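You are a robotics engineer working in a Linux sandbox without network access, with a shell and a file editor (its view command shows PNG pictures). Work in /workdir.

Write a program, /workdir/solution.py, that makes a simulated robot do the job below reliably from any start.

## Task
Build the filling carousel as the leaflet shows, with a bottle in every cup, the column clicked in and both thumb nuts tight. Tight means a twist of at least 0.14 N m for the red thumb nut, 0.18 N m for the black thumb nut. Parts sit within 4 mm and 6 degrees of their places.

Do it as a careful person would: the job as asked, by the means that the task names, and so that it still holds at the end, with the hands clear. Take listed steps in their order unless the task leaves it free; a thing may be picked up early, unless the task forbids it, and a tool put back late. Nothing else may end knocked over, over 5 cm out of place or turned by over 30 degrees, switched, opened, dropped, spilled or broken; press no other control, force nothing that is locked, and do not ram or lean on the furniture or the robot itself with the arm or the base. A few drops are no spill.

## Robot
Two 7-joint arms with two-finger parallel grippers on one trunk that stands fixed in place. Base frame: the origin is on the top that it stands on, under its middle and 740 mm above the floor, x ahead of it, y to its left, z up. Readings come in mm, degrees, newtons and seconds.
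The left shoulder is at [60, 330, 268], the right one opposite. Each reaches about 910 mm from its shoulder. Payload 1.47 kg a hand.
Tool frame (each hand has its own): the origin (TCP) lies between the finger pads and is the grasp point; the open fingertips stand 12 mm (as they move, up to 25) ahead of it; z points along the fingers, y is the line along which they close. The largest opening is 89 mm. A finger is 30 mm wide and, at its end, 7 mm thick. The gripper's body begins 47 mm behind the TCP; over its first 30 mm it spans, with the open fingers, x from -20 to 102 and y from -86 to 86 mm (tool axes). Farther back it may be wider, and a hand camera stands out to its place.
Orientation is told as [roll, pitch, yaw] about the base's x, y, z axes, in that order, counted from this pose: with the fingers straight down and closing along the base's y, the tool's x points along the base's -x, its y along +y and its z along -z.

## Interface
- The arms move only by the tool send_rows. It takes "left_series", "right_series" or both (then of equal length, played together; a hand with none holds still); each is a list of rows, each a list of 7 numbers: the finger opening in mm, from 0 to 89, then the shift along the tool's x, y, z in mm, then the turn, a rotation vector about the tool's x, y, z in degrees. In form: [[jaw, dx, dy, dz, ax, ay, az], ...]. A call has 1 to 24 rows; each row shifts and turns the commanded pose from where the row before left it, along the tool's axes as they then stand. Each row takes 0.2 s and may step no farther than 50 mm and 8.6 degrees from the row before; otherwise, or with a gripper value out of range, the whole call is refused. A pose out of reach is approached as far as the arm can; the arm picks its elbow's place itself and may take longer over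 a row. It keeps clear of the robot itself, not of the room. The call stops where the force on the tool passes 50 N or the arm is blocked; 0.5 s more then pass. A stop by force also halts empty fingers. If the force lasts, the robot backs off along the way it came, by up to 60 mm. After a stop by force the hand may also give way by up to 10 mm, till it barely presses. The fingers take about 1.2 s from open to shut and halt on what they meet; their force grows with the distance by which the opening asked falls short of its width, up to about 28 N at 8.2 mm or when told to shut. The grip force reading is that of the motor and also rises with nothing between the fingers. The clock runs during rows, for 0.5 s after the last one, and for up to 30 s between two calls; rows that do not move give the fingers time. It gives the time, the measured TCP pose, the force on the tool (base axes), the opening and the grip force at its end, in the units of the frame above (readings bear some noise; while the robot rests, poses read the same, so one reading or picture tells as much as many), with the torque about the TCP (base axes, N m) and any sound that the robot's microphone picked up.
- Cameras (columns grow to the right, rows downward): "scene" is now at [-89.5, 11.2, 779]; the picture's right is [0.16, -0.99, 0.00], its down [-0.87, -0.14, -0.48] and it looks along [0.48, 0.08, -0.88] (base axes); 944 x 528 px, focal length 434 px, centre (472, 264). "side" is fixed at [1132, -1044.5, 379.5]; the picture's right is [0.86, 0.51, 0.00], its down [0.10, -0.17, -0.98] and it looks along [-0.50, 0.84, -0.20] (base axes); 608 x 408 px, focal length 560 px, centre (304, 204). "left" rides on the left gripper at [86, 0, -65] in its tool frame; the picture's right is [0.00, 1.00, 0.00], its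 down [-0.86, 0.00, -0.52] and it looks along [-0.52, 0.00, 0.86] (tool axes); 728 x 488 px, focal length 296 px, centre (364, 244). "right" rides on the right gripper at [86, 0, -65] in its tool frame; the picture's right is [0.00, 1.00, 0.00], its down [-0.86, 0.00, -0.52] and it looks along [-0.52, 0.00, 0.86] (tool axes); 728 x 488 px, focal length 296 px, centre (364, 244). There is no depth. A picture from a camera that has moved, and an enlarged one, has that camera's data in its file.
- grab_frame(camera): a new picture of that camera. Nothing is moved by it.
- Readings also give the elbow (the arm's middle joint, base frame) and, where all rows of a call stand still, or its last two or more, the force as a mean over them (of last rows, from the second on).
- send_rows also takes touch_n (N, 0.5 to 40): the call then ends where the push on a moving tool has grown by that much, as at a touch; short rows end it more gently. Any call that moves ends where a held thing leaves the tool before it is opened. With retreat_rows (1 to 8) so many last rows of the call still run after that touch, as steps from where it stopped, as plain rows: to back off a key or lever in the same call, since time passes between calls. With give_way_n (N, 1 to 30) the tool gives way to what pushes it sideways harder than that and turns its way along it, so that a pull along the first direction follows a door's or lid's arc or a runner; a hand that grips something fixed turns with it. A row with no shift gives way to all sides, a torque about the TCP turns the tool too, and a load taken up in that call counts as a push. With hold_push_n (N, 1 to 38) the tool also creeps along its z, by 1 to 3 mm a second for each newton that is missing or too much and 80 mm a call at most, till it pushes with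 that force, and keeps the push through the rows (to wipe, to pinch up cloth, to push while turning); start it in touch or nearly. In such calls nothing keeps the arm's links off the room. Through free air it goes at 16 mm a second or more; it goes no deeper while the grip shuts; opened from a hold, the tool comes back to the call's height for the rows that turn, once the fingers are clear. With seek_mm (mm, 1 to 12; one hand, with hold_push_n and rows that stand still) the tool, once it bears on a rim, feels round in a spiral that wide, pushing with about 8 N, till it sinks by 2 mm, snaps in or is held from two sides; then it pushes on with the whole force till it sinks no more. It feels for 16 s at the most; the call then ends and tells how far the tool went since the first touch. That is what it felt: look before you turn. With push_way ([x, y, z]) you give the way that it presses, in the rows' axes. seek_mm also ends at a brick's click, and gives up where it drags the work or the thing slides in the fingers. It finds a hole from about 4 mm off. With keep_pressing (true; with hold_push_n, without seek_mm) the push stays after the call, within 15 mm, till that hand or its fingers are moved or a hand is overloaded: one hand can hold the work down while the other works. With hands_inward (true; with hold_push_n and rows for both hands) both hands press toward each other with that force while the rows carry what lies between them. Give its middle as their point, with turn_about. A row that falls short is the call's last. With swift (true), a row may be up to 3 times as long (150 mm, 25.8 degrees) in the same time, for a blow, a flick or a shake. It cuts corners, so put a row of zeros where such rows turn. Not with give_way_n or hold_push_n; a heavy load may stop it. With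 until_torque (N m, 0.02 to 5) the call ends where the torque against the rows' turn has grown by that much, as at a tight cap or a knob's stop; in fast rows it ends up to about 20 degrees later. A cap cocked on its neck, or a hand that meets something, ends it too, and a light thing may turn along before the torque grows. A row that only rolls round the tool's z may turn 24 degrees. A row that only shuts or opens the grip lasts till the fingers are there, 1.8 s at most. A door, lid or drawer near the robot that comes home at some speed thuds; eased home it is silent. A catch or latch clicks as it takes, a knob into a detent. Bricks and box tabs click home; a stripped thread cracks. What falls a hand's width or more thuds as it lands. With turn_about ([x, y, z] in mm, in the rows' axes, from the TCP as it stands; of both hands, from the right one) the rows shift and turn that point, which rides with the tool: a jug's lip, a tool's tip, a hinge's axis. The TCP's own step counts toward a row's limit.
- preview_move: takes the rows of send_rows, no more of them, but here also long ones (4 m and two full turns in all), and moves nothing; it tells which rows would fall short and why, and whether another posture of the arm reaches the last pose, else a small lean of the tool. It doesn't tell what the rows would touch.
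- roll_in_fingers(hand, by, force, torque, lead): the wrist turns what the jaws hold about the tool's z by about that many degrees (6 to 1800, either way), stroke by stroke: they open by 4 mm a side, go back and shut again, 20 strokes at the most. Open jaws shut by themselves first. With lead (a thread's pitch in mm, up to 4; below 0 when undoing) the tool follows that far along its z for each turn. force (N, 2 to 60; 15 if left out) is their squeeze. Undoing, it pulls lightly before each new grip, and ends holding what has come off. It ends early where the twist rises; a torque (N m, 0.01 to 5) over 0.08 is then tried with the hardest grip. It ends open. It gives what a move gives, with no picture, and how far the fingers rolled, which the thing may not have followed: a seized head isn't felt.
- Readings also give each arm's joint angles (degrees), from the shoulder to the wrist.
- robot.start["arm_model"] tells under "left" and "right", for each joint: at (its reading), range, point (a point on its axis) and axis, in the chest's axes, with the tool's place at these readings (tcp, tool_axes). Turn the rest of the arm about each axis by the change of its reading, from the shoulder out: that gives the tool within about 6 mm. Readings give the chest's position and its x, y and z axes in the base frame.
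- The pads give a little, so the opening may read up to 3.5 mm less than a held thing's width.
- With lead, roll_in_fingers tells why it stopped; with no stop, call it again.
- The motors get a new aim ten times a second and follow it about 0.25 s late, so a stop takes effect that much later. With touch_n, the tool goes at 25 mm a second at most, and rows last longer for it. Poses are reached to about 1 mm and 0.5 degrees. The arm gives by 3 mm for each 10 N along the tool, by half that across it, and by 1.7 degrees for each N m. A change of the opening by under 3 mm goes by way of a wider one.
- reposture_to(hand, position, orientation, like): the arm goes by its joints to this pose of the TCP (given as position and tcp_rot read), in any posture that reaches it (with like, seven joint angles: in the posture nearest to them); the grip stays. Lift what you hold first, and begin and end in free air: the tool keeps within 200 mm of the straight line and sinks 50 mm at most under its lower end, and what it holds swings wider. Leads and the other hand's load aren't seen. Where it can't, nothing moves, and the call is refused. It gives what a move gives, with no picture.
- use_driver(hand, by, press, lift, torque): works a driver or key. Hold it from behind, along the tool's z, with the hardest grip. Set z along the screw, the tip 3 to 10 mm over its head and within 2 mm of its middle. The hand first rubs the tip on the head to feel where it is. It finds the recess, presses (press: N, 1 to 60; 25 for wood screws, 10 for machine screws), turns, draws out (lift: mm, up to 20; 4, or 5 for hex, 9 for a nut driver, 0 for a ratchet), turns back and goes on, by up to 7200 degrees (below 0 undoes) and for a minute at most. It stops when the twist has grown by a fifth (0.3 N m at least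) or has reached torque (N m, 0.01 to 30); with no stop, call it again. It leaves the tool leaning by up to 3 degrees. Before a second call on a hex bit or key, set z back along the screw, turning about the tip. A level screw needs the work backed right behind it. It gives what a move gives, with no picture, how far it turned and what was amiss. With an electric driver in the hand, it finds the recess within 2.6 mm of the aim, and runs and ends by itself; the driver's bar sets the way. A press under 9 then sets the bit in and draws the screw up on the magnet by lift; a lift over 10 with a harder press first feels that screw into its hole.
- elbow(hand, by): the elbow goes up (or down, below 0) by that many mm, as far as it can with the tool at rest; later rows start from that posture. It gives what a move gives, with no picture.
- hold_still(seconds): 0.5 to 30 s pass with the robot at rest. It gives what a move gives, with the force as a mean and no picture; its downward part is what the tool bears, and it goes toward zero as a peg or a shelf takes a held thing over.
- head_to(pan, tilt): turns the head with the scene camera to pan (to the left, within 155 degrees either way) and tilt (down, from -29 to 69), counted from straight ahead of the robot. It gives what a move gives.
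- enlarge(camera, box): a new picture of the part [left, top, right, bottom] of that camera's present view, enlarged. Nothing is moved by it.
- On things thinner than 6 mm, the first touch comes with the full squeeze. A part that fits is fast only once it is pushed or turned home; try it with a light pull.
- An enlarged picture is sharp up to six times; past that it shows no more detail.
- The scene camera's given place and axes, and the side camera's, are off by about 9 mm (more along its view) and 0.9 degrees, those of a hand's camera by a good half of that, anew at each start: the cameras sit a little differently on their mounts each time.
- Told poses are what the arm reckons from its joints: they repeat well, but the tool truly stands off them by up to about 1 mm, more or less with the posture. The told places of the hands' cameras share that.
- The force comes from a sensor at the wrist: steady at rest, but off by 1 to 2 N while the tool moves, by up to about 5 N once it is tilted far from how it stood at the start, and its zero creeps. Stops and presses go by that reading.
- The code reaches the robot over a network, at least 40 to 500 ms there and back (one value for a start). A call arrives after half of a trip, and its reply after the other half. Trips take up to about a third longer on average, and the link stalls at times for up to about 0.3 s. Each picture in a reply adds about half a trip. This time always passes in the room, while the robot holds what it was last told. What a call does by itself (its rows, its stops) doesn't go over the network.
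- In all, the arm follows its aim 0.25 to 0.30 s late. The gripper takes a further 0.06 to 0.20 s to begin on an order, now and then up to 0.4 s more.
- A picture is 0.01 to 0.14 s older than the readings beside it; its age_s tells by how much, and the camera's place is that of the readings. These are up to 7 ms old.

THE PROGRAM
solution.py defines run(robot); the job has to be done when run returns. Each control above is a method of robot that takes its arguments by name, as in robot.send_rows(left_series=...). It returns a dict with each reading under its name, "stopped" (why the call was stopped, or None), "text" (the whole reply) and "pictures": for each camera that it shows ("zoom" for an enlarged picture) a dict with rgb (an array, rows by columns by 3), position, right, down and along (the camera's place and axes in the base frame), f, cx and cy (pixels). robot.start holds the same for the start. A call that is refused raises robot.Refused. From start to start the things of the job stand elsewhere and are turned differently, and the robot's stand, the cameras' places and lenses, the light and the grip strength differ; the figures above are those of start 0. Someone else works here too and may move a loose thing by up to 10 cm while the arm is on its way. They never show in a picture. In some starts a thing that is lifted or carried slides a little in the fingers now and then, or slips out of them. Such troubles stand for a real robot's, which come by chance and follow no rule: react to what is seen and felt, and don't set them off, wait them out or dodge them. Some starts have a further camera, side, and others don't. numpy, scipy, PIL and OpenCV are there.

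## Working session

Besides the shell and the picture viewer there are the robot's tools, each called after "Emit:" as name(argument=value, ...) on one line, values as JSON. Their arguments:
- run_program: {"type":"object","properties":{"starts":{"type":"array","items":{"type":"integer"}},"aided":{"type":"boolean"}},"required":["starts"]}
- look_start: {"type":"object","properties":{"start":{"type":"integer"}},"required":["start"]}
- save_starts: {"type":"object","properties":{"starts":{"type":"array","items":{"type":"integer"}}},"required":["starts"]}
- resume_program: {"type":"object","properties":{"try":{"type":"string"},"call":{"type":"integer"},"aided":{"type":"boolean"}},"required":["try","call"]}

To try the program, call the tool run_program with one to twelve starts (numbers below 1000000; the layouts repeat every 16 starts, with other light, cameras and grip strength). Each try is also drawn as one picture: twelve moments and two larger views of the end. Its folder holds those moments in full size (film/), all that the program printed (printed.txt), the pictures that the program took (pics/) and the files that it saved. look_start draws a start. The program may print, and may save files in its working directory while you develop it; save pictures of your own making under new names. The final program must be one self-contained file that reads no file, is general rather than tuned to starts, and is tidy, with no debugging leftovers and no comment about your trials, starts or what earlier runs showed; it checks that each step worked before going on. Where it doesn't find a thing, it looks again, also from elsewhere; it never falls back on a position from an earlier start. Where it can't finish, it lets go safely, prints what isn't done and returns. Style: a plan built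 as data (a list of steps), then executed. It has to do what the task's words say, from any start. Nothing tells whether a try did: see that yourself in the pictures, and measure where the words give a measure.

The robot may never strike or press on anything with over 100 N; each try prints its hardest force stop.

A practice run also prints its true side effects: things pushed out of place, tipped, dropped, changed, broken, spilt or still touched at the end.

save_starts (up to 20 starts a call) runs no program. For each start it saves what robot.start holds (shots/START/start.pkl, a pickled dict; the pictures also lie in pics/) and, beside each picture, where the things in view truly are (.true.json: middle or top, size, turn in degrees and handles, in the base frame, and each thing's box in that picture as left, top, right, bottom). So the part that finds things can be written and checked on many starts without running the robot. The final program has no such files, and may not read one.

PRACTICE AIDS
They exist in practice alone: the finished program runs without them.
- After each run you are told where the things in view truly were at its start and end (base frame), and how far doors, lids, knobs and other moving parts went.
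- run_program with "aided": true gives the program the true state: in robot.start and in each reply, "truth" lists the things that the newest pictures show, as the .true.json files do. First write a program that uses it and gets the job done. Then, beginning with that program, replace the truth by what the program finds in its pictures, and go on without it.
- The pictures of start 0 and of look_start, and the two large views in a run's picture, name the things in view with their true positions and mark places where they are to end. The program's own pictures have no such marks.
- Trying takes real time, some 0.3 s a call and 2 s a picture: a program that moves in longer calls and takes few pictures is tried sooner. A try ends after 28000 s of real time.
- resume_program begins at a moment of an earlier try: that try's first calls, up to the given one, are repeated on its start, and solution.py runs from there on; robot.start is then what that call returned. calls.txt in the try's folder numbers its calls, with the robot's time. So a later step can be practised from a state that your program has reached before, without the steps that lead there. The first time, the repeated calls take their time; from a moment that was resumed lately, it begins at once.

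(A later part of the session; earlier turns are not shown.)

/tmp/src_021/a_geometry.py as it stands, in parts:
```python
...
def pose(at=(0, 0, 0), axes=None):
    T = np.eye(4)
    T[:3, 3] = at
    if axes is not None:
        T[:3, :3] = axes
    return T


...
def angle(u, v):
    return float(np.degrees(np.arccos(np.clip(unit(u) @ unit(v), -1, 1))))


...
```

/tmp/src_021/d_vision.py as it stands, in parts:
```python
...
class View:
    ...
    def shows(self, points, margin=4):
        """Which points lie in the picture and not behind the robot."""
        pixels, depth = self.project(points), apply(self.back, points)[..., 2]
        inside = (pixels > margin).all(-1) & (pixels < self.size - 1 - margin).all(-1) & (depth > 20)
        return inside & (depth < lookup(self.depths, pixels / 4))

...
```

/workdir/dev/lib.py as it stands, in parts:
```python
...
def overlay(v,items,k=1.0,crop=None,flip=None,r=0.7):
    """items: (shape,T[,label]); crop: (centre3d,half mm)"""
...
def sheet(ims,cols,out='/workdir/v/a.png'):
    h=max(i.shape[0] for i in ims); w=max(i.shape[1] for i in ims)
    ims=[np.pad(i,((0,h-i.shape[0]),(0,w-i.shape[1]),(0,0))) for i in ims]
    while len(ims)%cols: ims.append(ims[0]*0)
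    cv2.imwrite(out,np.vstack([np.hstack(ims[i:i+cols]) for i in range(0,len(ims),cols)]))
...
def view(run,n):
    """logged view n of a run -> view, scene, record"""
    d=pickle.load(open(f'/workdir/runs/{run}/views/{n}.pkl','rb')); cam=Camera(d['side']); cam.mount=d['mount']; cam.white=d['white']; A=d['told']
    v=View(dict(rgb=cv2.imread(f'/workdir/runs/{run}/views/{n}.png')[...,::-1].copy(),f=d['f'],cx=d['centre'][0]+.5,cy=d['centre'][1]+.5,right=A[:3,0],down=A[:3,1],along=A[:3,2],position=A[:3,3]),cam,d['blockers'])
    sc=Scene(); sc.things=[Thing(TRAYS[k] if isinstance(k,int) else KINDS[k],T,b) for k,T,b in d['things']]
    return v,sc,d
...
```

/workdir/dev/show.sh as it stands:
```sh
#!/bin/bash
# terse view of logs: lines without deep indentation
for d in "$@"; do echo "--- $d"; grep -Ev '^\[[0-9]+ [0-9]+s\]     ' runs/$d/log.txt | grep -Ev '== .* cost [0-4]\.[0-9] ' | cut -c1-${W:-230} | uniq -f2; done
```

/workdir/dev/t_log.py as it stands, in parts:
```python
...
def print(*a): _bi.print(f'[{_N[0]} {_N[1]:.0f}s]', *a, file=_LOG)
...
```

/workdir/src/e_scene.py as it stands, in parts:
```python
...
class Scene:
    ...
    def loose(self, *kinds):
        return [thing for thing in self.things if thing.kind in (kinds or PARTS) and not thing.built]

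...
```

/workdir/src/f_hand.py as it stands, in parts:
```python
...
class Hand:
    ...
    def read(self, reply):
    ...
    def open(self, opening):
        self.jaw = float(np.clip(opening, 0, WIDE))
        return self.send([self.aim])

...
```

```bash
cd /workdir; cat runs/022_start4/printed.txt | tail -3; W=200 dev/show.sh 022_start4 | head -40; echo; tail -62 runs/022_start4/log.txt | cut -c1-190
```

```text
calls 488 sim 903 cpu 81 real 1106 MB 707
--- 022_start4
[55 66s] survey 46cpu [] [array([-5.4,  2.4, -5. , -0. , -0.3,  0.1]), array([-1.3,  4.5,  1.2, -0.5,  0.2,  0.2])]
[130 329s]    roll r torqu=0.17 | fingers rolled: 41.0 / strokes: 2 / stopped: the twist at the wrist rose to the torque asked for | F [-0.1 -0.3  0.1] w 41.7 at [414.8   5.8  77.1]
[134 334s]    tighten True [0.26, 0.06]
[304 520s] == column [ 320. -255.   23.] t90 right cost 9.4 w16 slant 45 tip [ 4.   0.  62.5] 0cpu
[326 552s]    send r touch=6 | heard: snap / row 1 (right hand): TOUCH | F [ 2.9  1.1 -1.2] w 16.0 at [401.  120.2  94.5]
[379 618s] == black thumb nut [ 249. -271.    8.] t0 right None 1cpu
[402 801s]    roll l torqu=0.22 | fingers rolled: 289.0 / strokes: 4 / stopped: the twist at the wrist rose to the torque asked for | F [ 0.5 -0.2  0.1] w 42.0 at [414.4 120.9 178.5]
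[406 806s]    tighten True [0.29, 0.13]
[429 831s]    send l hold_=10 | the left: [0.1, 1.2, -11.6] / row 6 (left hand): it sank and bears again, or is held from two sides | F [0.2 0.2 0.3] w 51.2 at [414.9  58.6 173.6]
[488 903s] The carousel is built.
[488 903s] END [488, 903.3]

[383 623s]      track [ 2.2  1.6 -0.   0.  -0.  -0.3] 0.85 1.00
[386 624s]      track [-0.2  0.1  0.  -0.   0.   0. ] 0.76 1.00
[388 627s]      send l touch=7 |  | F [ 0.3  0.  -0.2] w 37.2 at [ 251.  -269.3   29.1]
[390 629s]      send l touch=12 |  | F [ 0.2 -0.2 -0.2] w 28.0 at [ 250.6 -269.5   36.8]
[393 635s]      hold black thumb nut [-0.1 -0.1  0.   0.   0.1  0. ] w 28.0  g [ 0. -0.  1.] 0.60 0.69
[395 635s]      base [-0.3 -0.  -0. ] onto [-0.1 -0.2 -0.  -0.   0.   0. ]
[399 638s]      send l touch=6 | row 1 (left hand): TOUCH | F [-0.2  0.1  0.7] w 28.0 at [414.8 119.2 186.3]
[399 638s]      sink 8.0
[400 702s]      roll l torqu=0.22 | fingers rolled: 1000.0 / strokes: 7 | F [ 0.6 -0.3  0. ] w 42.0 at [414.8 120.4 183. ]
[401 765s]      roll l torqu=0.22 | fingers rolled: 890.0 / strokes: 6 | F [ 0.3 -0.1 -0.2] w 42.0 at [414.4 120.3 179.9]
[402 801s]    roll l torqu=0.22 | fingers rolled: 289.0 / strokes: 4 / stopped: the twist at the wrist rose to the torque asked for | F [ 0.5 -0.2  0.1] w 42.0 at [414.4 120.9 178.5]
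[405 805s]      send l touch=12 | row 1 (left hand): TOUCH | F [-0.5 -0.2  0.6] w 28.0 at [414.6 120.9 178.5]
[406 806s]    tighten True [0.29, 0.13]
[409 808s]      sits black thumb nut [-0.1  0.9  0.1 -0.7 -0.4  0. ] 0.78 1.00 
[409 808s] == funnel [539. 247.  33.] t0 left cost 0.9 w51.3 slant 0 tip [ 0.  -0.  47.5] 1cpu
[412 812s]      track [ 1.2  2.4 -3.  -0.   0.  -1.3] 0.85 1.00
[415 814s]      track [ 0.2 -0.2  0.9 -0.  -0.   1.3] 0.77 0.96
[417 816s]      send l touch=7 |  | F [ 0.5  0.  -0.1] w 70.8 at [540.8 249.2  71.7]
[419 819s]      send l touch=12 |  | F [ 0.2  0.  -0.5] w 51.2 at [541.2 248.2  79.9]
[422 823s]      hold funnel [ 0.2 -0.  -0.1 -0.2 -0.2  0. ] w 51.2 err [ 0.1 -1.1  1.6] g [-0. -0.  1.] 0.63 0.97
[424 823s]      base [ 0.1 -0.1 -0. ] onto [ 0.8  0.6 -0.   0.   0.   0.3]
[428 828s]      send l touch=6 | row 1 (left hand): TOUCH | F [-0.1  0.4  0.1] w 51.2 at [414.6  57.9 185.3]
[428 828s]      sink 11.4
[429 831s]    send l hold_=10 | the left: [0.1, 1.2, -11.6] / row 6 (left hand): it sank and bears again, or is held from two sides | F [0.2 0.2 0.3] w 51.2 at [414.9  58.6 173.6]
[430 832s]      send l touch=6 | row 1 (left hand): TOUCH | F [0.1 0.2 0.3] w 51.2 at [415.   58.5 173.6]
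[430 832s]      sink -0.3
[433 834s]      sits funnel [ 0.9  0.9 -0.1 -0.5  0.1 -0.3] 0.82 0.99 err [1.3 0.9 1.9]
[433 834s] == strainer [573.  19.   9.] t0 left cost 3.1 w52 slant 0 tip [0.  0.  8.5] 2cpu
[436 839s]      track [ 1.2 -1.1 -0.1 -0.  -0.  -0. ] 0.82 1.00
[439 840s]      track [ 0.  -0.  -0.1 -0.   0.  -0.4] 0.77 1.00
[441 843s]      send l touch=7 |  | F [ 0.  -0.1  0. ] w 71.7 at [574.6  17.1  30.7]
[443 846s]      send l touch=12 |  | F [ 0.4 -0.3 -0.5] w 52.1 at [574.5  17.4  38.4]
[446 850s]      hold strainer [-0.2 -0.6 -0.1 -0.2 -0.  -0. ] w 52.1 err [-0.6  0.2 -0.7] g [0. 0. 1.] 0.61 0.97
[448 850s]      base [0.1 0.  0. ] onto [ 0.5  0.8 -0.  -0.   0.  -0. ]
[452 853s]      send l touch=6 | row 1 (left hand): TOUCH | F [ 0.2 -0.2  0.9] w 52.1 at [415.   56.9 189. ]
[452 853s]      sink 2.3
[455 856s]      sits strainer [-0.9  0.1  0.9  0.6  0.6 -0.1] 0.71 1.00 err [-1.2  0.1  1.9]
[455 856s] == lid [475. 499.  13.] t0 left cost 1.9 w14 slant 0 tip [ 0. -0. 11.] 1cpu
[458 860s]      track [-1.2  0.5 -0.1  0.   0.  -0.1] 0.86 1.00
[461 861s]      track [-0.1  0.   0.  -0.   0.  -0.6] 0.83 0.97
[463 864s]      send l touch=7 |  | F [ 0.2 -0.3 -0.1] w 33.6 at [473.5 500.5  35.2]
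[465 866s]      send l touch=12 |  | F [ 0.1 -0.1 -0.5] w 14.0 at [473.8 499.4  44.1]
[468 873s]      hold lid [-0.  -0.3  0.   0.1  0.  -0. ] w 14.0 err [-0.3 -0.   0.2] g [-0. -0.  1.] 0.72 0.66
[470 873s]      base [ 0. -0.  0.] onto [-0.5  0.1 -0.2  0.  -0.   0.1]
[474 876s]      send l touch=6 | row 1 (left hand): TOUCH | F [ 0.5 -0.2  0.7] w 14.0 at [415.3  58.4 206.3]
[474 876s]      sink 2.7
[477 880s]      sits lid [0.1 0.8 0.3 0.3 1.5 0. ] 0.78 1.00 err [0.2 1.  2.7]
[486 895s]      sits turntable [-0.  -0.9  0.2 -0.6  0.7 -0.3] 0.64 2.34 err [ 1.  -0.3  0.2]
[486 895s]      sits red thumb nut [ 0.4 -1.   0.1 -0.  -0.1 -0. ] 0.86 3.00 
[486 895s]      sits index pin [ 0.5 -0.5  0.3  0.5  0.3  0. ] 0.77 2.89 err [2.3 0.6 0.6]
[486 895s]      sits bottle [ 0.9  0.   0.1  0.2 -0.8 -0.1] 0.69 2.30 err [ 0.6  0.3 -0.1]
[486 895s]      sits bottle [-0.1 -0.3  0.2  1.4 -0.6 -0.1] 0.66 3.28 err [ 0.3 -0.3 -0.1]
[486 895s]      sits bottle [-0.4 -1.3  0.2  1.7 -0.8 -0.5] 0.63 3.45 err [ 0.6 -1.1 -0.1]
[486 895s]      sits bottle [-0.3 -0.9  0.2  0.5 -0.5  0.1] 0.62 3.05 err [ 0.7 -1.6 -0.1]
[486 895s]      sits bottle [ 0.6 -1.   0.2  0.6 -0.8  0.4] 0.59 3.34 err [ 1.2 -1.6 -0.1]
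[486 895s]      sits bottle [ 0.7 -0.1  0.1 -0.3  0.8  0.1] 0.65 3.34 err [ 1.7  1.2 -0.1]
[486 895s]      sits spacer tube [-0.2 -0.1 -0.1  0.4  0.   1.4] 0.65 1.22 err [0.3 2.  1.2]
[486 895s]      sits funnel arm [-1.   1.3 -0.1 -0.8  0.5  0.1] 0.53 1.69 err [0.  2.  1.4]
[486 895s]      sits black thumb nut [ 0.6  1.3  0.3 -0.   0.1  0. ] 0.61 3.88 
[486 895s]      sits lid [-0.4 -0.2  1.3 -0.1 -1.1 -0.2] 0.56 4.00 err [0.4 1.  3.4]
[488 903s] The carousel is built.
[488 903s] END [488, 903.3]
```

View /workdir/runs/022_start4/film.png

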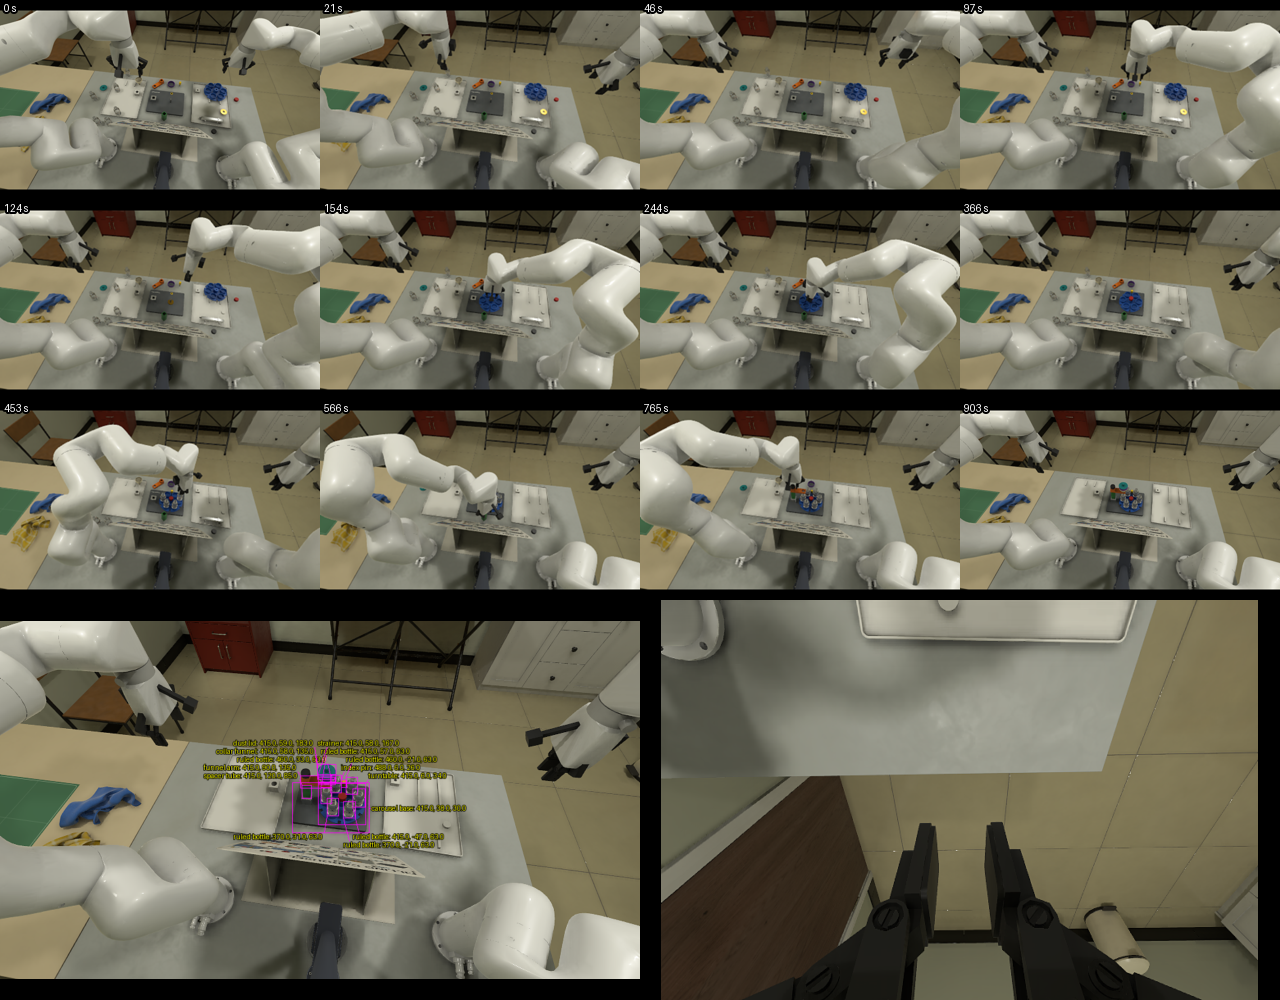

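```bash
cd /workdir; ls runs/022_start4/views | sort -n | tail -12 | tr '\n' ' '; cat > dev/v6.py <<'EOF'
exec(open('/workdir/dev/lib.py').read())
v,sc,d=view('022_start4',486)
for t in sc.things: print(t.kind.name, t.middle, round(angle(t.pose[:3,2],Z),2))
ims=[]
for n in sorted(int(f[:-4]) for f in os.listdir('/workdir/runs/022_start4/views') if f.endswith('png'))[-4:]:
    v,_,_=view('022_start4',n); ims.append(overlay(v,[],crop=((415,75,130),95,520)))
sheet(ims,2)
EOF
python3 dev/v6.py; grep -l "funnel middle \[[0-9., -]*13[0-9]\.0\]" runs/*/*.txt 2>/dev/null | head
```

```text
470.pkl 470.png 477.pkl 477.png 480.pkl 480.png 482.pkl 482.png 484.pkl 484.png 486.pkl 486.png leaflet [162.91  36.51 130.23] 0.04
base [414.27  37.    30.94] 0.0
tray [424.   322.46  16.  ] 0.0
tray [ 444.47 -259.14   10.  ] 0.0
column [415.11 118.75  87.34] 0.0
turntable [414.1    5.52  33.94] 0.0
funnel arm [415.11  88.44 134.15] 0.0
spacer tube [414.87 118.92  84.14] 0.0
strainer [414.77  58.03 164.79] 0.0
lid [414.77  58.03 180.26] 0.0
red thumb nut [413.94   5.24  57.89] 0.0
thrust ring [413.94   5.24  16.47] 0.0
index pin [486.56   4.49  25.45] 0.0
funnel [415.24  57.82 132.85] 0.0
black thumb nut [415.11 118.75 157.2 ] 0.0
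bottle [369.04 -20.97  63.38] 0.0
bottle [414.5   56.72  63.38] 0.0
bottle [369.36  30.99  63.38] 0.0
bottle [459.36 -20.65  63.38] 0.0
bottle [458.87  31.4   63.38] 0.0
bottle [414.35 -46.97  63.38] 0.0
```

View /workdir/v/a.png

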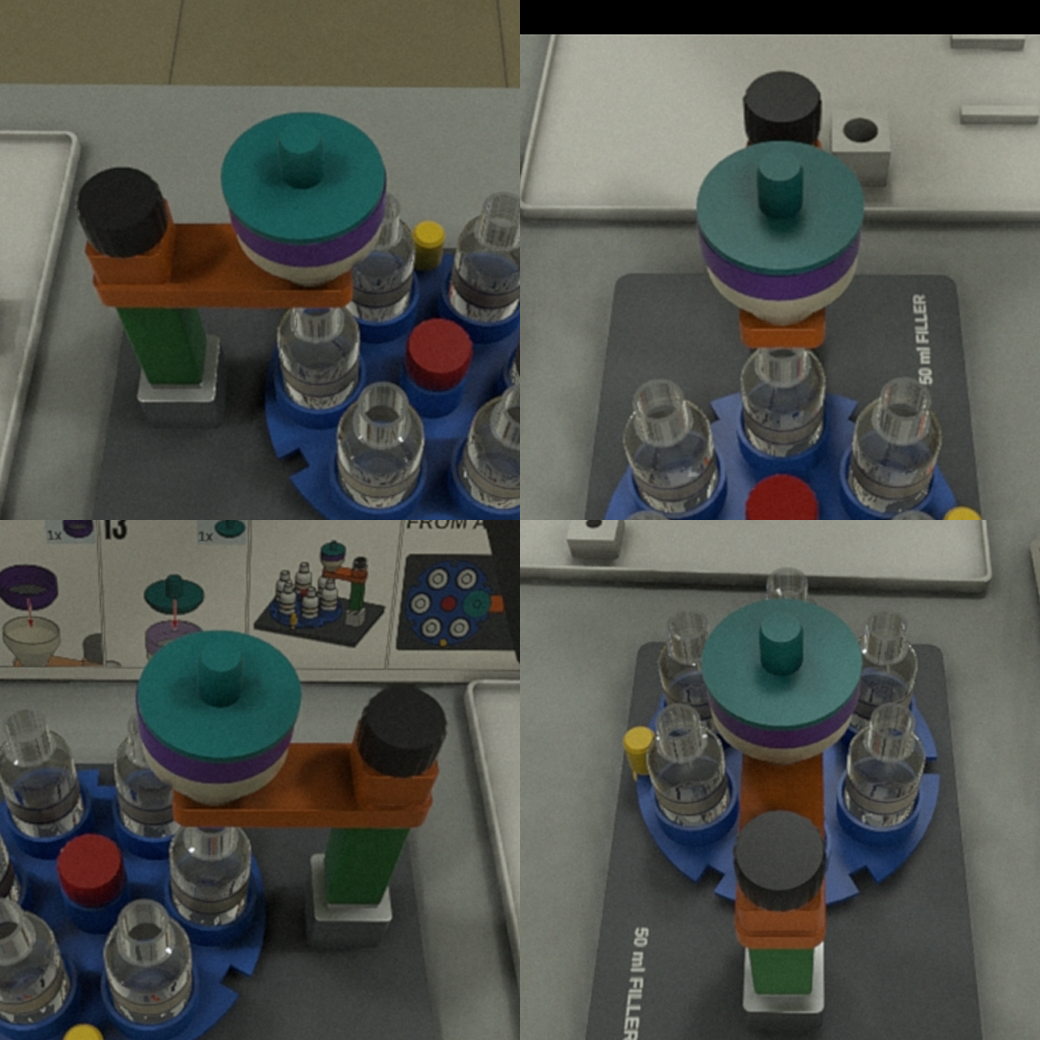

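```bash
cd /workdir; W=200 dev/show.sh 022_start10 | grep -v "roll \|tighten" | head -150
```

```text
--- 022_start10
[54 71s] survey 26cpu [] [array([ 0.4,  0.2,  1.2, -0.1,  0.1,  0.1]), array([ 2. ,  0.1, -2.8, -0.3, -0. , -0.3])]
[67 110s] DROP thrust ring [ 417. -241.  112.]
[68 111s]    send r  | heard: thud | F [0. 0. 0.] w 47.5 at [ 416.7 -242.2  132.8]
[69 112s] thrust ring: dropped on purpose
[83 128s] stock 1cpu gone [] new [('thrust ring', [417.0, -243.0, 16.0], 0)] missing []
[117 168s] DROP turntable [ 511. -386.  125.]
[118 169s]    send r  | heard: thud | F [ 0.  -0.2  0. ] w 37.6 at [ 511.2 -389.3  150. ]
[119 171s] turntable: dropped on purpose
[134 193s] stock 2cpu gone [] new [('turntable', [513.0, -383.0, 27.0], 0)] missing []
[147 209s]  SLID turntable [ 0.7 -0.4  1.5  0.  -0.  -1.8] w 29.7 err [-0.5  0.5  0.8] g [0. 0. 1.] 0.80 0.78
[155 218s] == red thumb nut [ 204. -354.    8.] t0 right None 0cpu
[170 241s] DROP red thumb nut [ 292. -239.  118.]
[171 242s]    send l  | heard: thud | F [-0.4  0.2 -0.2] w 36.1 at [ 292.  -239.1  138.5]
[172 244s] red thumb nut: dropped on purpose
[188 262s] stock 3cpu gone [] new [('red thumb nut', [286.0, -243.0, 14.0], 90)] missing []
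[188 262s] == red thumb nut [ 286. -243.   14.] t90 right None 0cpu
[190 271s] == red thumb nut [ 286. -243.   14.] t90 left None 0cpu
[190 271s] == red thumb nut [ 286. -243.   14.] t90 right None 0cpu
[190 271s] == red thumb nut [ 286. -243.   14.] t90 left None 0cpu
[190 271s] == red thumb nut [ 286. -243.   14.] t90 right cost 5.0 w27.3 slant 15 tip [ 3.9  1.  10. ] 2cpu
[209 295s] put down [ 400. -346.   17.] 90
[209 295s] == red thumb nut [ 400. -346.   17.] t90 right None 0cpu
[210 298s] == red thumb nut [ 400. -346.   17.] t90 left None 0cpu
[210 298s] == red thumb nut [ 400. -346.   17.] t90 right None 1cpu
[210 298s] == red thumb nut [ 400. -346.   17.] t90 left None 1cpu
[228 320s] put down [ 436. -290.   17.] 90
[228 320s] == red thumb nut [ 436. -290.   17.] t90 right None 0cpu
[229 322s] == red thumb nut [ 436. -290.   17.] t90 left None 0cpu
[229 322s] == red thumb nut [ 436. -290.   17.] t90 right None 0cpu
[229 322s] == red thumb nut [ 436. -290.   17.] t90 left None 1cpu
[247 344s] put down [ 401. -361.   17.] 90
[247 344s] == red thumb nut [ 401. -361.   17.] t90 right None 0cpu
[248 347s] == red thumb nut [ 401. -361.   17.] t90 left None 0cpu
[248 347s] == red thumb nut [ 401. -361.   17.] t90 right None 1cpu
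[248 347s] == red thumb nut [ 401. -361.   17.] t90 left None 1cpu
[266 370s] put down [ 437. -289.   17.] 90
[266 370s] == red thumb nut [ 437. -289.   17.] t90 right None 0cpu
[267 372s] == red thumb nut [ 437. -289.   17.] t90 left None 0cpu
[267 372s] == red thumb nut [ 437. -289.   17.] t90 right None 1cpu
[267 372s] == red thumb nut [ 437. -289.   17.] t90 left None 1cpu
[285 394s] put down [ 402. -362.   17.] 90
[285 394s] == red thumb nut [ 402. -362.   17.] t90 right None 0cpu
[286 396s] == red thumb nut [ 402. -362.   17.] t90 left None 0cpu
[286 396s] == red thumb nut [ 402. -362.   17.] t90 right None 1cpu
[286 396s] == red thumb nut [ 402. -362.   17.] t90 left None 1cpu
[304 418s] put down [ 440. -291.   17.] 90
[304 418s] == red thumb nut [ 440. -291.   17.] t90 right None 0cpu
[305 420s] == red thumb nut [ 440. -291.   17.] t90 left None 0cpu
[305 420s] == red thumb nut [ 440. -291.   17.] t90 right cost 15.4 w27.3 slant 30 tip [ 3.9  1.  14.5] 1cpu
[324 444s] put down [ 400. -347.   12.] 0
[364 649s] DROP index pin [444. -71. 132.]
[366 652s] index pin: dropped on purpose
[382 672s] stock 1cpu gone [] new [('index pin', [446.0, -70.0, 46.0], 0)] missing []
[421 740s] DROP bottle [463.  51. 150.]
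[423 743s] bottle: dropped on purpose
[437 759s] stock 78cpu gone [] new [] missing ['bottle']
[471 826s] DROP bottle [466.  13. 150.]
[473 829s] bottle: dropped on purpose
[488 850s] stock 137cpu gone [] new [('bottle', [466.0, 14.0, 81.0], 0)] missing ['bottle']
[523 917s] DROP bottle [412. 246. 150.]
[524 918s]    send l  | heard: thud | F [-1.2 -0.5  0.6] w 27.3 at [412.2 246.2 202. ]
[525 919s] bottle: dropped on purpose
[540 938s] stock 78cpu gone [] new [('bottle', [412.0, 246.0, 44.0], 0), ('bottle', [532.0, 308.0, 36.0], 37)] missing []
[544 975s] bottle: the bottle is not where it was
[559 992s] stock 63cpu gone [] new [] missing ['bottle']
[594 1056s] DROP bottle [375.  97. 151.]
[595 1058s]    send l  | heard: thud | F [-1.3 -0.6  0.5] w 26.8 at [374.3  97.  202.3]
[596 1059s] bottle: dropped on purpose
[611 1081s] stock 161cpu gone [] new [('bottle', [279.0, 49.0, 17.0], 90)] missing ['bottle']
[634 1133s] == bottle [279.  49.  17.] t90 left cost 15.5 w19.2 slant 33 tip [ 0. -0. 73.] 1cpu
[646 1145s] DROP bottle [307.  37. 111.]
[647 1146s]    send l  | heard: thud | F [-1.1 -0.3  0.5] w 27.3 at [315.7  -8.5 131.3]
[648 1148s] bottle: dropped on purpose
[663 1170s] stock 191cpu gone [] new [('bottle', [325.0, 2.0, 16.0], 90)] missing ['bottle']
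[663 1170s] == bottle [325.   2.  16.] t90 left None 1cpu
[665 1207s] == bottle [325.   2.  16.] t90 right None 1cpu
[665 1207s] == bottle [325.   2.  16.] t90 left cost 16.7 w34 slant 30 tip [ 0.   0.  17.5] 1cpu
[676 1223s] bottle: the fingers did not get the bottle
[690 1239s] stock 194cpu gone [] new [('bottle', [326.0, 2.0, 17.0], 90)] missing ['bottle']
[690 1239s] == bottle [326.   2.  17.] t90 left None 1cpu
[692 1276s] == bottle [326.   2.  17.] t90 right None 1cpu
[692 1276s] == bottle [326.   2.  17.] t90 left cost 18.5 w34 slant 30 tip [ 0.   0.  17.5] 1cpu
[703 1292s] bottle: the fingers did not get the bottle
[717 1308s] stock 189cpu gone [] new [('bottle', [326.0, 2.0, 18.0], 90)] missing ['bottle']
[717 1308s] == bottle [326.   2.  18.] t90 left None 1cpu
[719 1345s] == bottle [326.   2.  18.] t90 right None 1cpu
[719 1345s] == bottle [326.   2.  18.] t90 left cost 20.8 w34 slant 30 tip [ 0.  -0.  17.5] 1cpu
[730 1359s] bottle: the fingers did not get the bottle
[744 1375s] stock 200cpu gone [] new [('bottle', [326.0, 2.0, 17.0], 90)] missing ['bottle']
[744 1375s] == bottle [326.   2.  17.] t90 left None 1cpu
[746 1412s] == bottle [326.   2.  17.] t90 right None 1cpu
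[746 1412s] == bottle [326.   2.  17.] t90 left cost 23.8 w34 slant 30 tip [ 0.   0.  17.5] 1cpu
[757 1428s] bottle: the fingers did not get the bottle
[771 1444s] stock 195cpu gone [] new [('bottle', [326.0, 2.0, 18.0], 90)] missing ['bottle']
[771 1444s] == bottle [326.   2.  18.] t90 left None 1cpu
[773 1481s] == bottle [326.   2.  18.] t90 right None 1cpu
[773 1481s] == bottle [326.   2.  18.] t90 left cost 25.8 w34 slant 30 tip [ 0.  -0.  17.5] 1cpu
[784 1497s] bottle: the fingers did not get the bottle
[798 1513s] stock 249cpu gone [] new [('bottle', [326.0, 2.0, 18.0], 90)] missing ['bottle']
[798 1513s] == bottle [326.   2.  18.] t90 left None 1cpu
[800 1550s] == bottle [326.   2.  18.] t90 right None 1cpu
[800 1550s] == bottle [326.   2.  18.] t90 left cost 28.2 w34 slant 30 tip [ 0.   0.  17.5] 1cpu
[811 1567s] bottle: the fingers did not get the bottle
[811 1567s] SKIPPED the bottle could not be built in
[811 1567s] == bottle [325.   3.  17.] t90 left None 1cpu
[813 1573s] == bottle [325.   3.  17.] t90 right None 1cpu
[813 1573s] == bottle [325.   3.  17.] t90 left cost 15.7 w34 slant 30 tip [ 0.   0.  17.5] 1cpu
[824 1591s] bottle: the fingers did not get the bottle
[838 1607s] stock 249cpu gone [] new [('bottle', [326.0, 2.0, 18.0], 90)] missing ['bottle']
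[838 1607s] == bottle [326.   2.  18.] t90 left None 1cpu
[840 1644s] == bottle [326.   2.  18.] t90 right None 1cpu
[840 1644s] == bottle [326.   2.  18.] t90 left cost 18.0 w34 slant 30 tip [ 0.   0.  17.5] 1cpu
[851 1659s] bottle: the fingers did not get the bottle
[865 1676s] stock 274cpu gone [] new [('bottle', [326.0, 2.0, 18.0], 90)] missing ['bottle']
[865 1676s] == bottle [326.   2.  18.] t90 left None 1cpu
[867 1713s] == bottle [326.   2.  18.] t90 right None 1cpu
[867 1713s] == bottle [326.   2.  18.] t90 left cost 20.1 w34 slant 30 tip [ 4.  -0.3 17.5] 1cpu
[878 1729s] bottle: the fingers did not get the bottle
[892 1746s] stock 240cpu gone [] new [('bottle', [325.0, 2.0, 16.0], 90)] missing ['bottle']
[892 1746s] == bottle [325.   2.  16.] t90 left None 1cpu
[894 1782s] == bottle [325.   2.  16.] t90 right None 1cpu
[894 1782s] == bottle [325.   2.  16.] t90 left cost 23.2 w34 slant 30 tip [ 0.  -0.  17.5] 1cpu
[905 1799s] bottle: the fingers did not get the bottle
[919 1815s] stock 257cpu gone [] new [('bottle', [326.0, 2.0, 18.0], 90)] missing ['bottle']
[919 1815s] == bottle [326.   2.  18.] t90 left None 1cpu
[921 1852s] == bottle [326.   2.  18.] t90 right None 1cpu
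[921 1852s] == bottle [326.   2.  18.] t90 left cost 24.8 w34 slant 30 tip [ 4.  -0.3 17.5] 1cpu
[932 1866s] bottle: the fingers did not get the bottle
[946 1883s] stock 185cpu gone [] new [('bottle', [326.0, 2.0, 17.0], 90)] missing ['bottle']
[946 1883s] == bottle [326.   2.  17.] t90 left None 1cpu
[948 1920s] == bottle [326.   2.  17.] t90 right None 1cpu
[948 1920s] == bottle [326.   2.  17.] t90 left cost 26.3 w34 slant 30 tip [ 4.  -0.1 17.5] 1cpu
[959 1935s] bottle: the fingers did not get the bottle
[959 1935s] SKIPPED the bottle could not be built in
[961 1939s] == column [ 323. -352.   22.] t90 right cost 9.5 w16 slant 45 tip [ 4.   0.  62.5] 0cpu
[974 1959s] DROP column [ 358. -295.  110.]
[976 1962s] column: dropped on purpose
[992 1983s] stock 79cpu gone [] new [('column', [414.0, -299.0, 15.0], 90)] missing ['bottle']
[992 1983s] == column [ 414. -299.   15.] t90 right cost 11.1 w16 slant 30 tip [ 0.   0.  72.5] 1cpu
[1010 2034s]    send r touch=6 | heard: snap / row 1 (right hand): TOUCH | F [-1.5  2.1 -2.9] w 16.1 at [ 454.4 -166.2   99.1]
[1026 2054s] DROP spacer tube [ 398. -115.  231.]
[1027 2055s]    send r  | heard: thud | F [-0.3  0.4  0.2] w 31.9 at [ 397.3 -126.7  268.1]
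[1028 2056s] spacer tube: dropped on purpose
[1043 2078s] stock 95cpu gone [] new [('spacer tube', [346.0, -158.0, 21.0], 99)] missing ['bottle']
[1043 2078s] == spacer tube [ 346. -158.   21.] t99 right cost 10.2 w24 slant 24 tip [ 4.  -0.  17.5] 1cpu
[1055 2121s] spacer tube: the spacer tube cannot be set as it is held
[1065 2133s] put down [ 425. -300.   16.] 90
[1065 2133s] == spacer tube [ 425. -300.   16.] t90 right cost 11.2 w24 slant 45 tip [ 0.  -0.  42.5] 1cpu
[1076 2145s] spacer tube: the spacer tube cannot be set as it is held
```

```bash
cd /workdir; W=170 dev/show.sh 022_start10 | grep -v "roll \|tighten" | tail -n +151 | grep -v "None" | head -70; grep -E '^\[(66[5-9]|67[0-6]) ' runs/022_start10/log.txt | cut -c1-200
```

```text
[1078 2147s] SKIPPED the spacer tube could not be built in
[1079 2148s] DROP spacer tube [ 440. -230.  197.]
[1080 2150s]    send r  | heard: thud | F [-0.3  1.1  0.4] w 32.3 at [ 448.  -222.9  213.7]
[1081 2151s] funnel arm: dropped on purpose
[1097 2173s] stock 72cpu gone [] new [('spacer tube', [549.0, -225.0, 13.0], 90)] missing ['bottle']
[1121 2234s]  DOUBT funnel arm [ 0.5  0.5 -0.   0.6  0.   1.3] 0.05 0.89 err [ -1.7  -0.4 -35.4]
[1131 2252s]  DOUBT funnel arm [ 0.5 -0.1 -0.3 -0.7 -0.1 -1.4] 0.07 3.64 err [ -1.7  -0.4 -35.4]
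[1131 2252s] funnel arm: the funnel arm is not on its seat
[1147 2275s] stock 124cpu gone [] new [('funnel arm', [453.0, -114.0, 99.0], 0)] missing ['bottle']
[1147 2275s] == funnel arm [ 453. -114.   99.] t0 right cost 5.0 w25.6 slant 0 tip [12. -0. 14.] 1cpu
[1169 2324s]  DOUBT funnel arm [ 1.1 -0.  -0.1 -0.5 -0.1  1. ] 0.13 0.92 err [ -0.1   1.2 -35.4]
[1179 2346s]  DOUBT funnel arm [ 0.4  0.6 -0.1 -0.2 -1.6 -0.6] 0.08 3.64 err [ -0.1   1.2 -35.4]
[1179 2346s] funnel arm: the funnel arm is not on its seat
[1194 2368s] stock 120cpu gone [] new [('funnel arm', [453.0, -114.0, 100.0], 0)] missing ['bottle']
[1194 2368s] == funnel arm [ 453. -114.  100.] t0 right cost 5.0 w30 slant 0 tip [-31.    0.   -0.5] 1cpu
[1217 2423s]  DOUBT funnel arm [ 0.1  0.6 -0.1 -0.   0.3  1.7] 0.13 0.92 err [ -0.    1.2 -18.4]
[1226 2439s]  DOUBT funnel arm [ 0.1  1.4 -0.2 -0.6 -1.  -1.8] 0.27 3.65 err [ -0.    1.2 -18.4]
[1226 2439s] funnel arm: the funnel arm sits askew
[1233 2451s] funnel arm: the funnel arm lies otherwise than it seemed
[1235 2454s] == funnel arm [ 451. -114.  125.] t11 right cost 5.1 w25.6 slant 11 tip [-0. -0. 14.] 0cpu
[1239 2460s] funnel arm: the funnel arm lies otherwise than it seemed
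[1241 2463s] == funnel arm [ 453. -115.  117.] t0 right cost 8.4 w25.6 slant 0 tip [-0.  0. 14.] 1cpu
[1263 2484s]  DOUBT funnel arm [ 1.2  0.8 -0.1 -0.1 -0.2 -3.9] 0.16 0.92 err [  0.5   1.1 -18.4]
[1273 2501s]  DOUBT funnel arm [ 0.4  0.9 -0.2 -1.6 -1.5 -1.4] 0.24 3.64 err [  0.5   1.1 -18.4]
[1273 2501s] funnel arm: the funnel arm sits askew
[1275 2503s] == funnel arm [ 452. -115.  128.] t1 right cost 8.3 w25.6 slant 29 tip [ 8. -0. 20.] 1cpu
[1278 2507s] funnel arm: the funnel arm lies otherwise than it seemed
[1280 2509s] == funnel arm [ 452. -115.  119.] t0 right cost 8.6 w25.6 slant 30 tip [-8.  0. 20.] 1cpu
[1302 2531s]  DOUBT funnel arm [ 1.  -0.2 -0.2  0.5  0.   1.2] 0.11 0.96 err [ -0.    0.5 -18.4]
[1312 2552s]  DOUBT funnel arm [ 0.1  0.8 -0.3 -0.8 -1.  -2.1] 0.27 3.64 err [ -0.    0.5 -18.4]
[1312 2552s] funnel arm: the funnel arm sits askew
[1314 2555s] == funnel arm [ 453. -114.  129.] t1 right cost 8.3 w30 slant 30 tip [-27.    0.   -0.5] 1cpu
[1318 2562s] funnel arm: the funnel arm lies otherwise than it seemed
[1320 2564s] == funnel arm [ 454. -128.  116.] t0 right cost 8.6 w25.6 slant 30 tip [-8.  0. 20.] 1cpu
[1323 2569s] funnel arm: the funnel arm is not where it was
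[1337 2585s] stock 110cpu gone [] new [('funnel arm', [453.0, -115.0, 117.0], 0)] missing ['bottle']
[1337 2585s] == funnel arm [ 453. -115.  117.] t0 right cost 8.9 w25.6 slant 0 tip [-0. -0. 14.] 1cpu
[1359 2643s]    send r hold_=10 | the right: [-0.8, -0.7, -47.2] / row 6 (right hand): it sank and bears again, or is held from two sides | F [0.3 1.1 1.1] w 26.0 at [ 45
[1363 2647s]  DOUBT funnel arm [-0.8  0.5 -0.1 -0.3  0.4  2.6] 0.19 0.92 err [ -0.4   0.6 -17.2]
[1372 2661s]  DOUBT funnel arm [ 0.1  1.3 -0.3 -0.6 -0.2 -0.3] 0.24 3.64 err [ -0.4   0.6 -17.2]
[1372 2661s] funnel arm: the funnel arm sits askew
[1374 2663s] == funnel arm [ 452. -114.  117.] t2 right cost 9.3 w25.6 slant 29 tip [ 0.  -8.  19.9] 1cpu
[1397 2687s]  DOUBT funnel arm [ 0.3 -0.9 -0.  -0.2  0.4 -0.8] 0.28 0.86 err [ -1.2  -0.  -16.9]
[1408 2708s]  DOUBT funnel arm [-0.4 -0.3 -0.6  0.2 -0.2 -0.2] 0.24 3.61 err [ -1.2  -0.  -16.9]
[1408 2708s] funnel arm: the funnel arm sits askew
[1410 2710s] == funnel arm [ 453. -115.  117.] t2 right cost 9.6 w25.6 slant 31 tip [ 0.  -8.2 19.6] 1cpu
[1421 2723s] funnel arm: the fingers did not get the funnel arm
[1436 2741s] stock 141cpu gone [] new [('funnel arm', [453.0, -114.0, 117.0], 0)] missing ['bottle']
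[1436 2741s] == funnel arm [ 453. -114.  117.] t0 right cost 9.4 w25.6 slant 30 tip [ 0.  8. 20.] 2cpu
[1450 2788s]  SLID funnel arm [-1.4  0.2  0.5 -1.  -1.4  0.2] w 26.4 err [0.5 0.2 0.1] g [ 0.5 -0.   0.9] 0.82 0.88
[1457 2798s]    send r hold_=10 | the right: [-1.2, -0.4, -47.3] / row 6 (right hand): it sank and bears again, or is held from two sides | F [0.4 0.8 0.9] w 26.0 at [ 44
[1461 2801s]  DOUBT funnel arm [-0.1  2.6  0.2 -0.8  0.1  3.5] 0.12 0.90 err [ -1.1   0.3 -14.9]
[1470 2815s]  DOUBT funnel arm [-0.4  0.2 -0.8 -0.1  0.2 -0.4] 0.28 3.55 err [ -1.1   0.3 -14.9]
[1470 2815s] funnel arm: the funnel arm sits askew
[1470 2815s] Giving up: the funnel arm could not be built in
[1472 2822s] Not done: funnel arm, black thumb nut, funnel, strainer, lid
[1472 2822s] END [1472, 2822.3]
[665 1207s] == bottle [325.   2.  16.] t90 right None 1cpu
[665 1207s] == bottle [325.   2.  16.] t90 left cost 16.7 w34 slant 30 tip [ 0.   0.  17.5] 1cpu
[669 1214s]      track [-0.1  0.6  0.4  0.   0.   0.2] 0.65 1.00
[672 1216s]      track [ 0.1 -0.1  0.   0.   0.   0. ] 0.68 1.00
[674 1221s]      send l touch=7 | row 2 (left hand): TOUCH | F [-1.  -0.5  1.3] w 53.9 at [324.4   9.5  43.9]
[676 1223s] bottle: the fingers did not get the bottle
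```

```bash
cd /workdir; cat > dev/v7.py <<'EOF'
exec(open('/workdir/dev/lib.py').read())
# v7 run x,y,z half size views...   (draws known loose things with k)
run=sys.argv[1]; c=[float(x) for x in sys.argv[2].split(',')]; half=float(sys.argv[3]); size=int(sys.argv[4]); ims=[]
for a in sys.argv[5:]:
    k=a.endswith('k'); a=a.rstrip('k')
    for n in ([n for n in range(*map(int,a.split('-'))) if os.path.exists(f'/workdir/runs/{run}/views/{n}.pkl')] if '-' in a else [int(a)]):
        v,sc,d=view(run,n)
        if not v.shows(np.array([c]),0)[0] and '-' in a: continue
        im=overlay(v,[(t.kind.shape,t.pose) for t in sc.loose() if k and np.linalg.norm(t.middle-c)<80],crop=(c,half,size),r=0.6); cv2.putText(im,str(n),(4,14),0,0.5,(0,255,255),1); ims.append(im)
sheet(ims,min(len(ims),1300//size))
EOF
python3 dev/v7.py 022_start10 485,97,28 75 320 424-438; cp v/a.png v/b.png; python3 dev/v7.py 022_start10 325,2,17 85 320 649-664 666-676k
```

```text
(no output)
```

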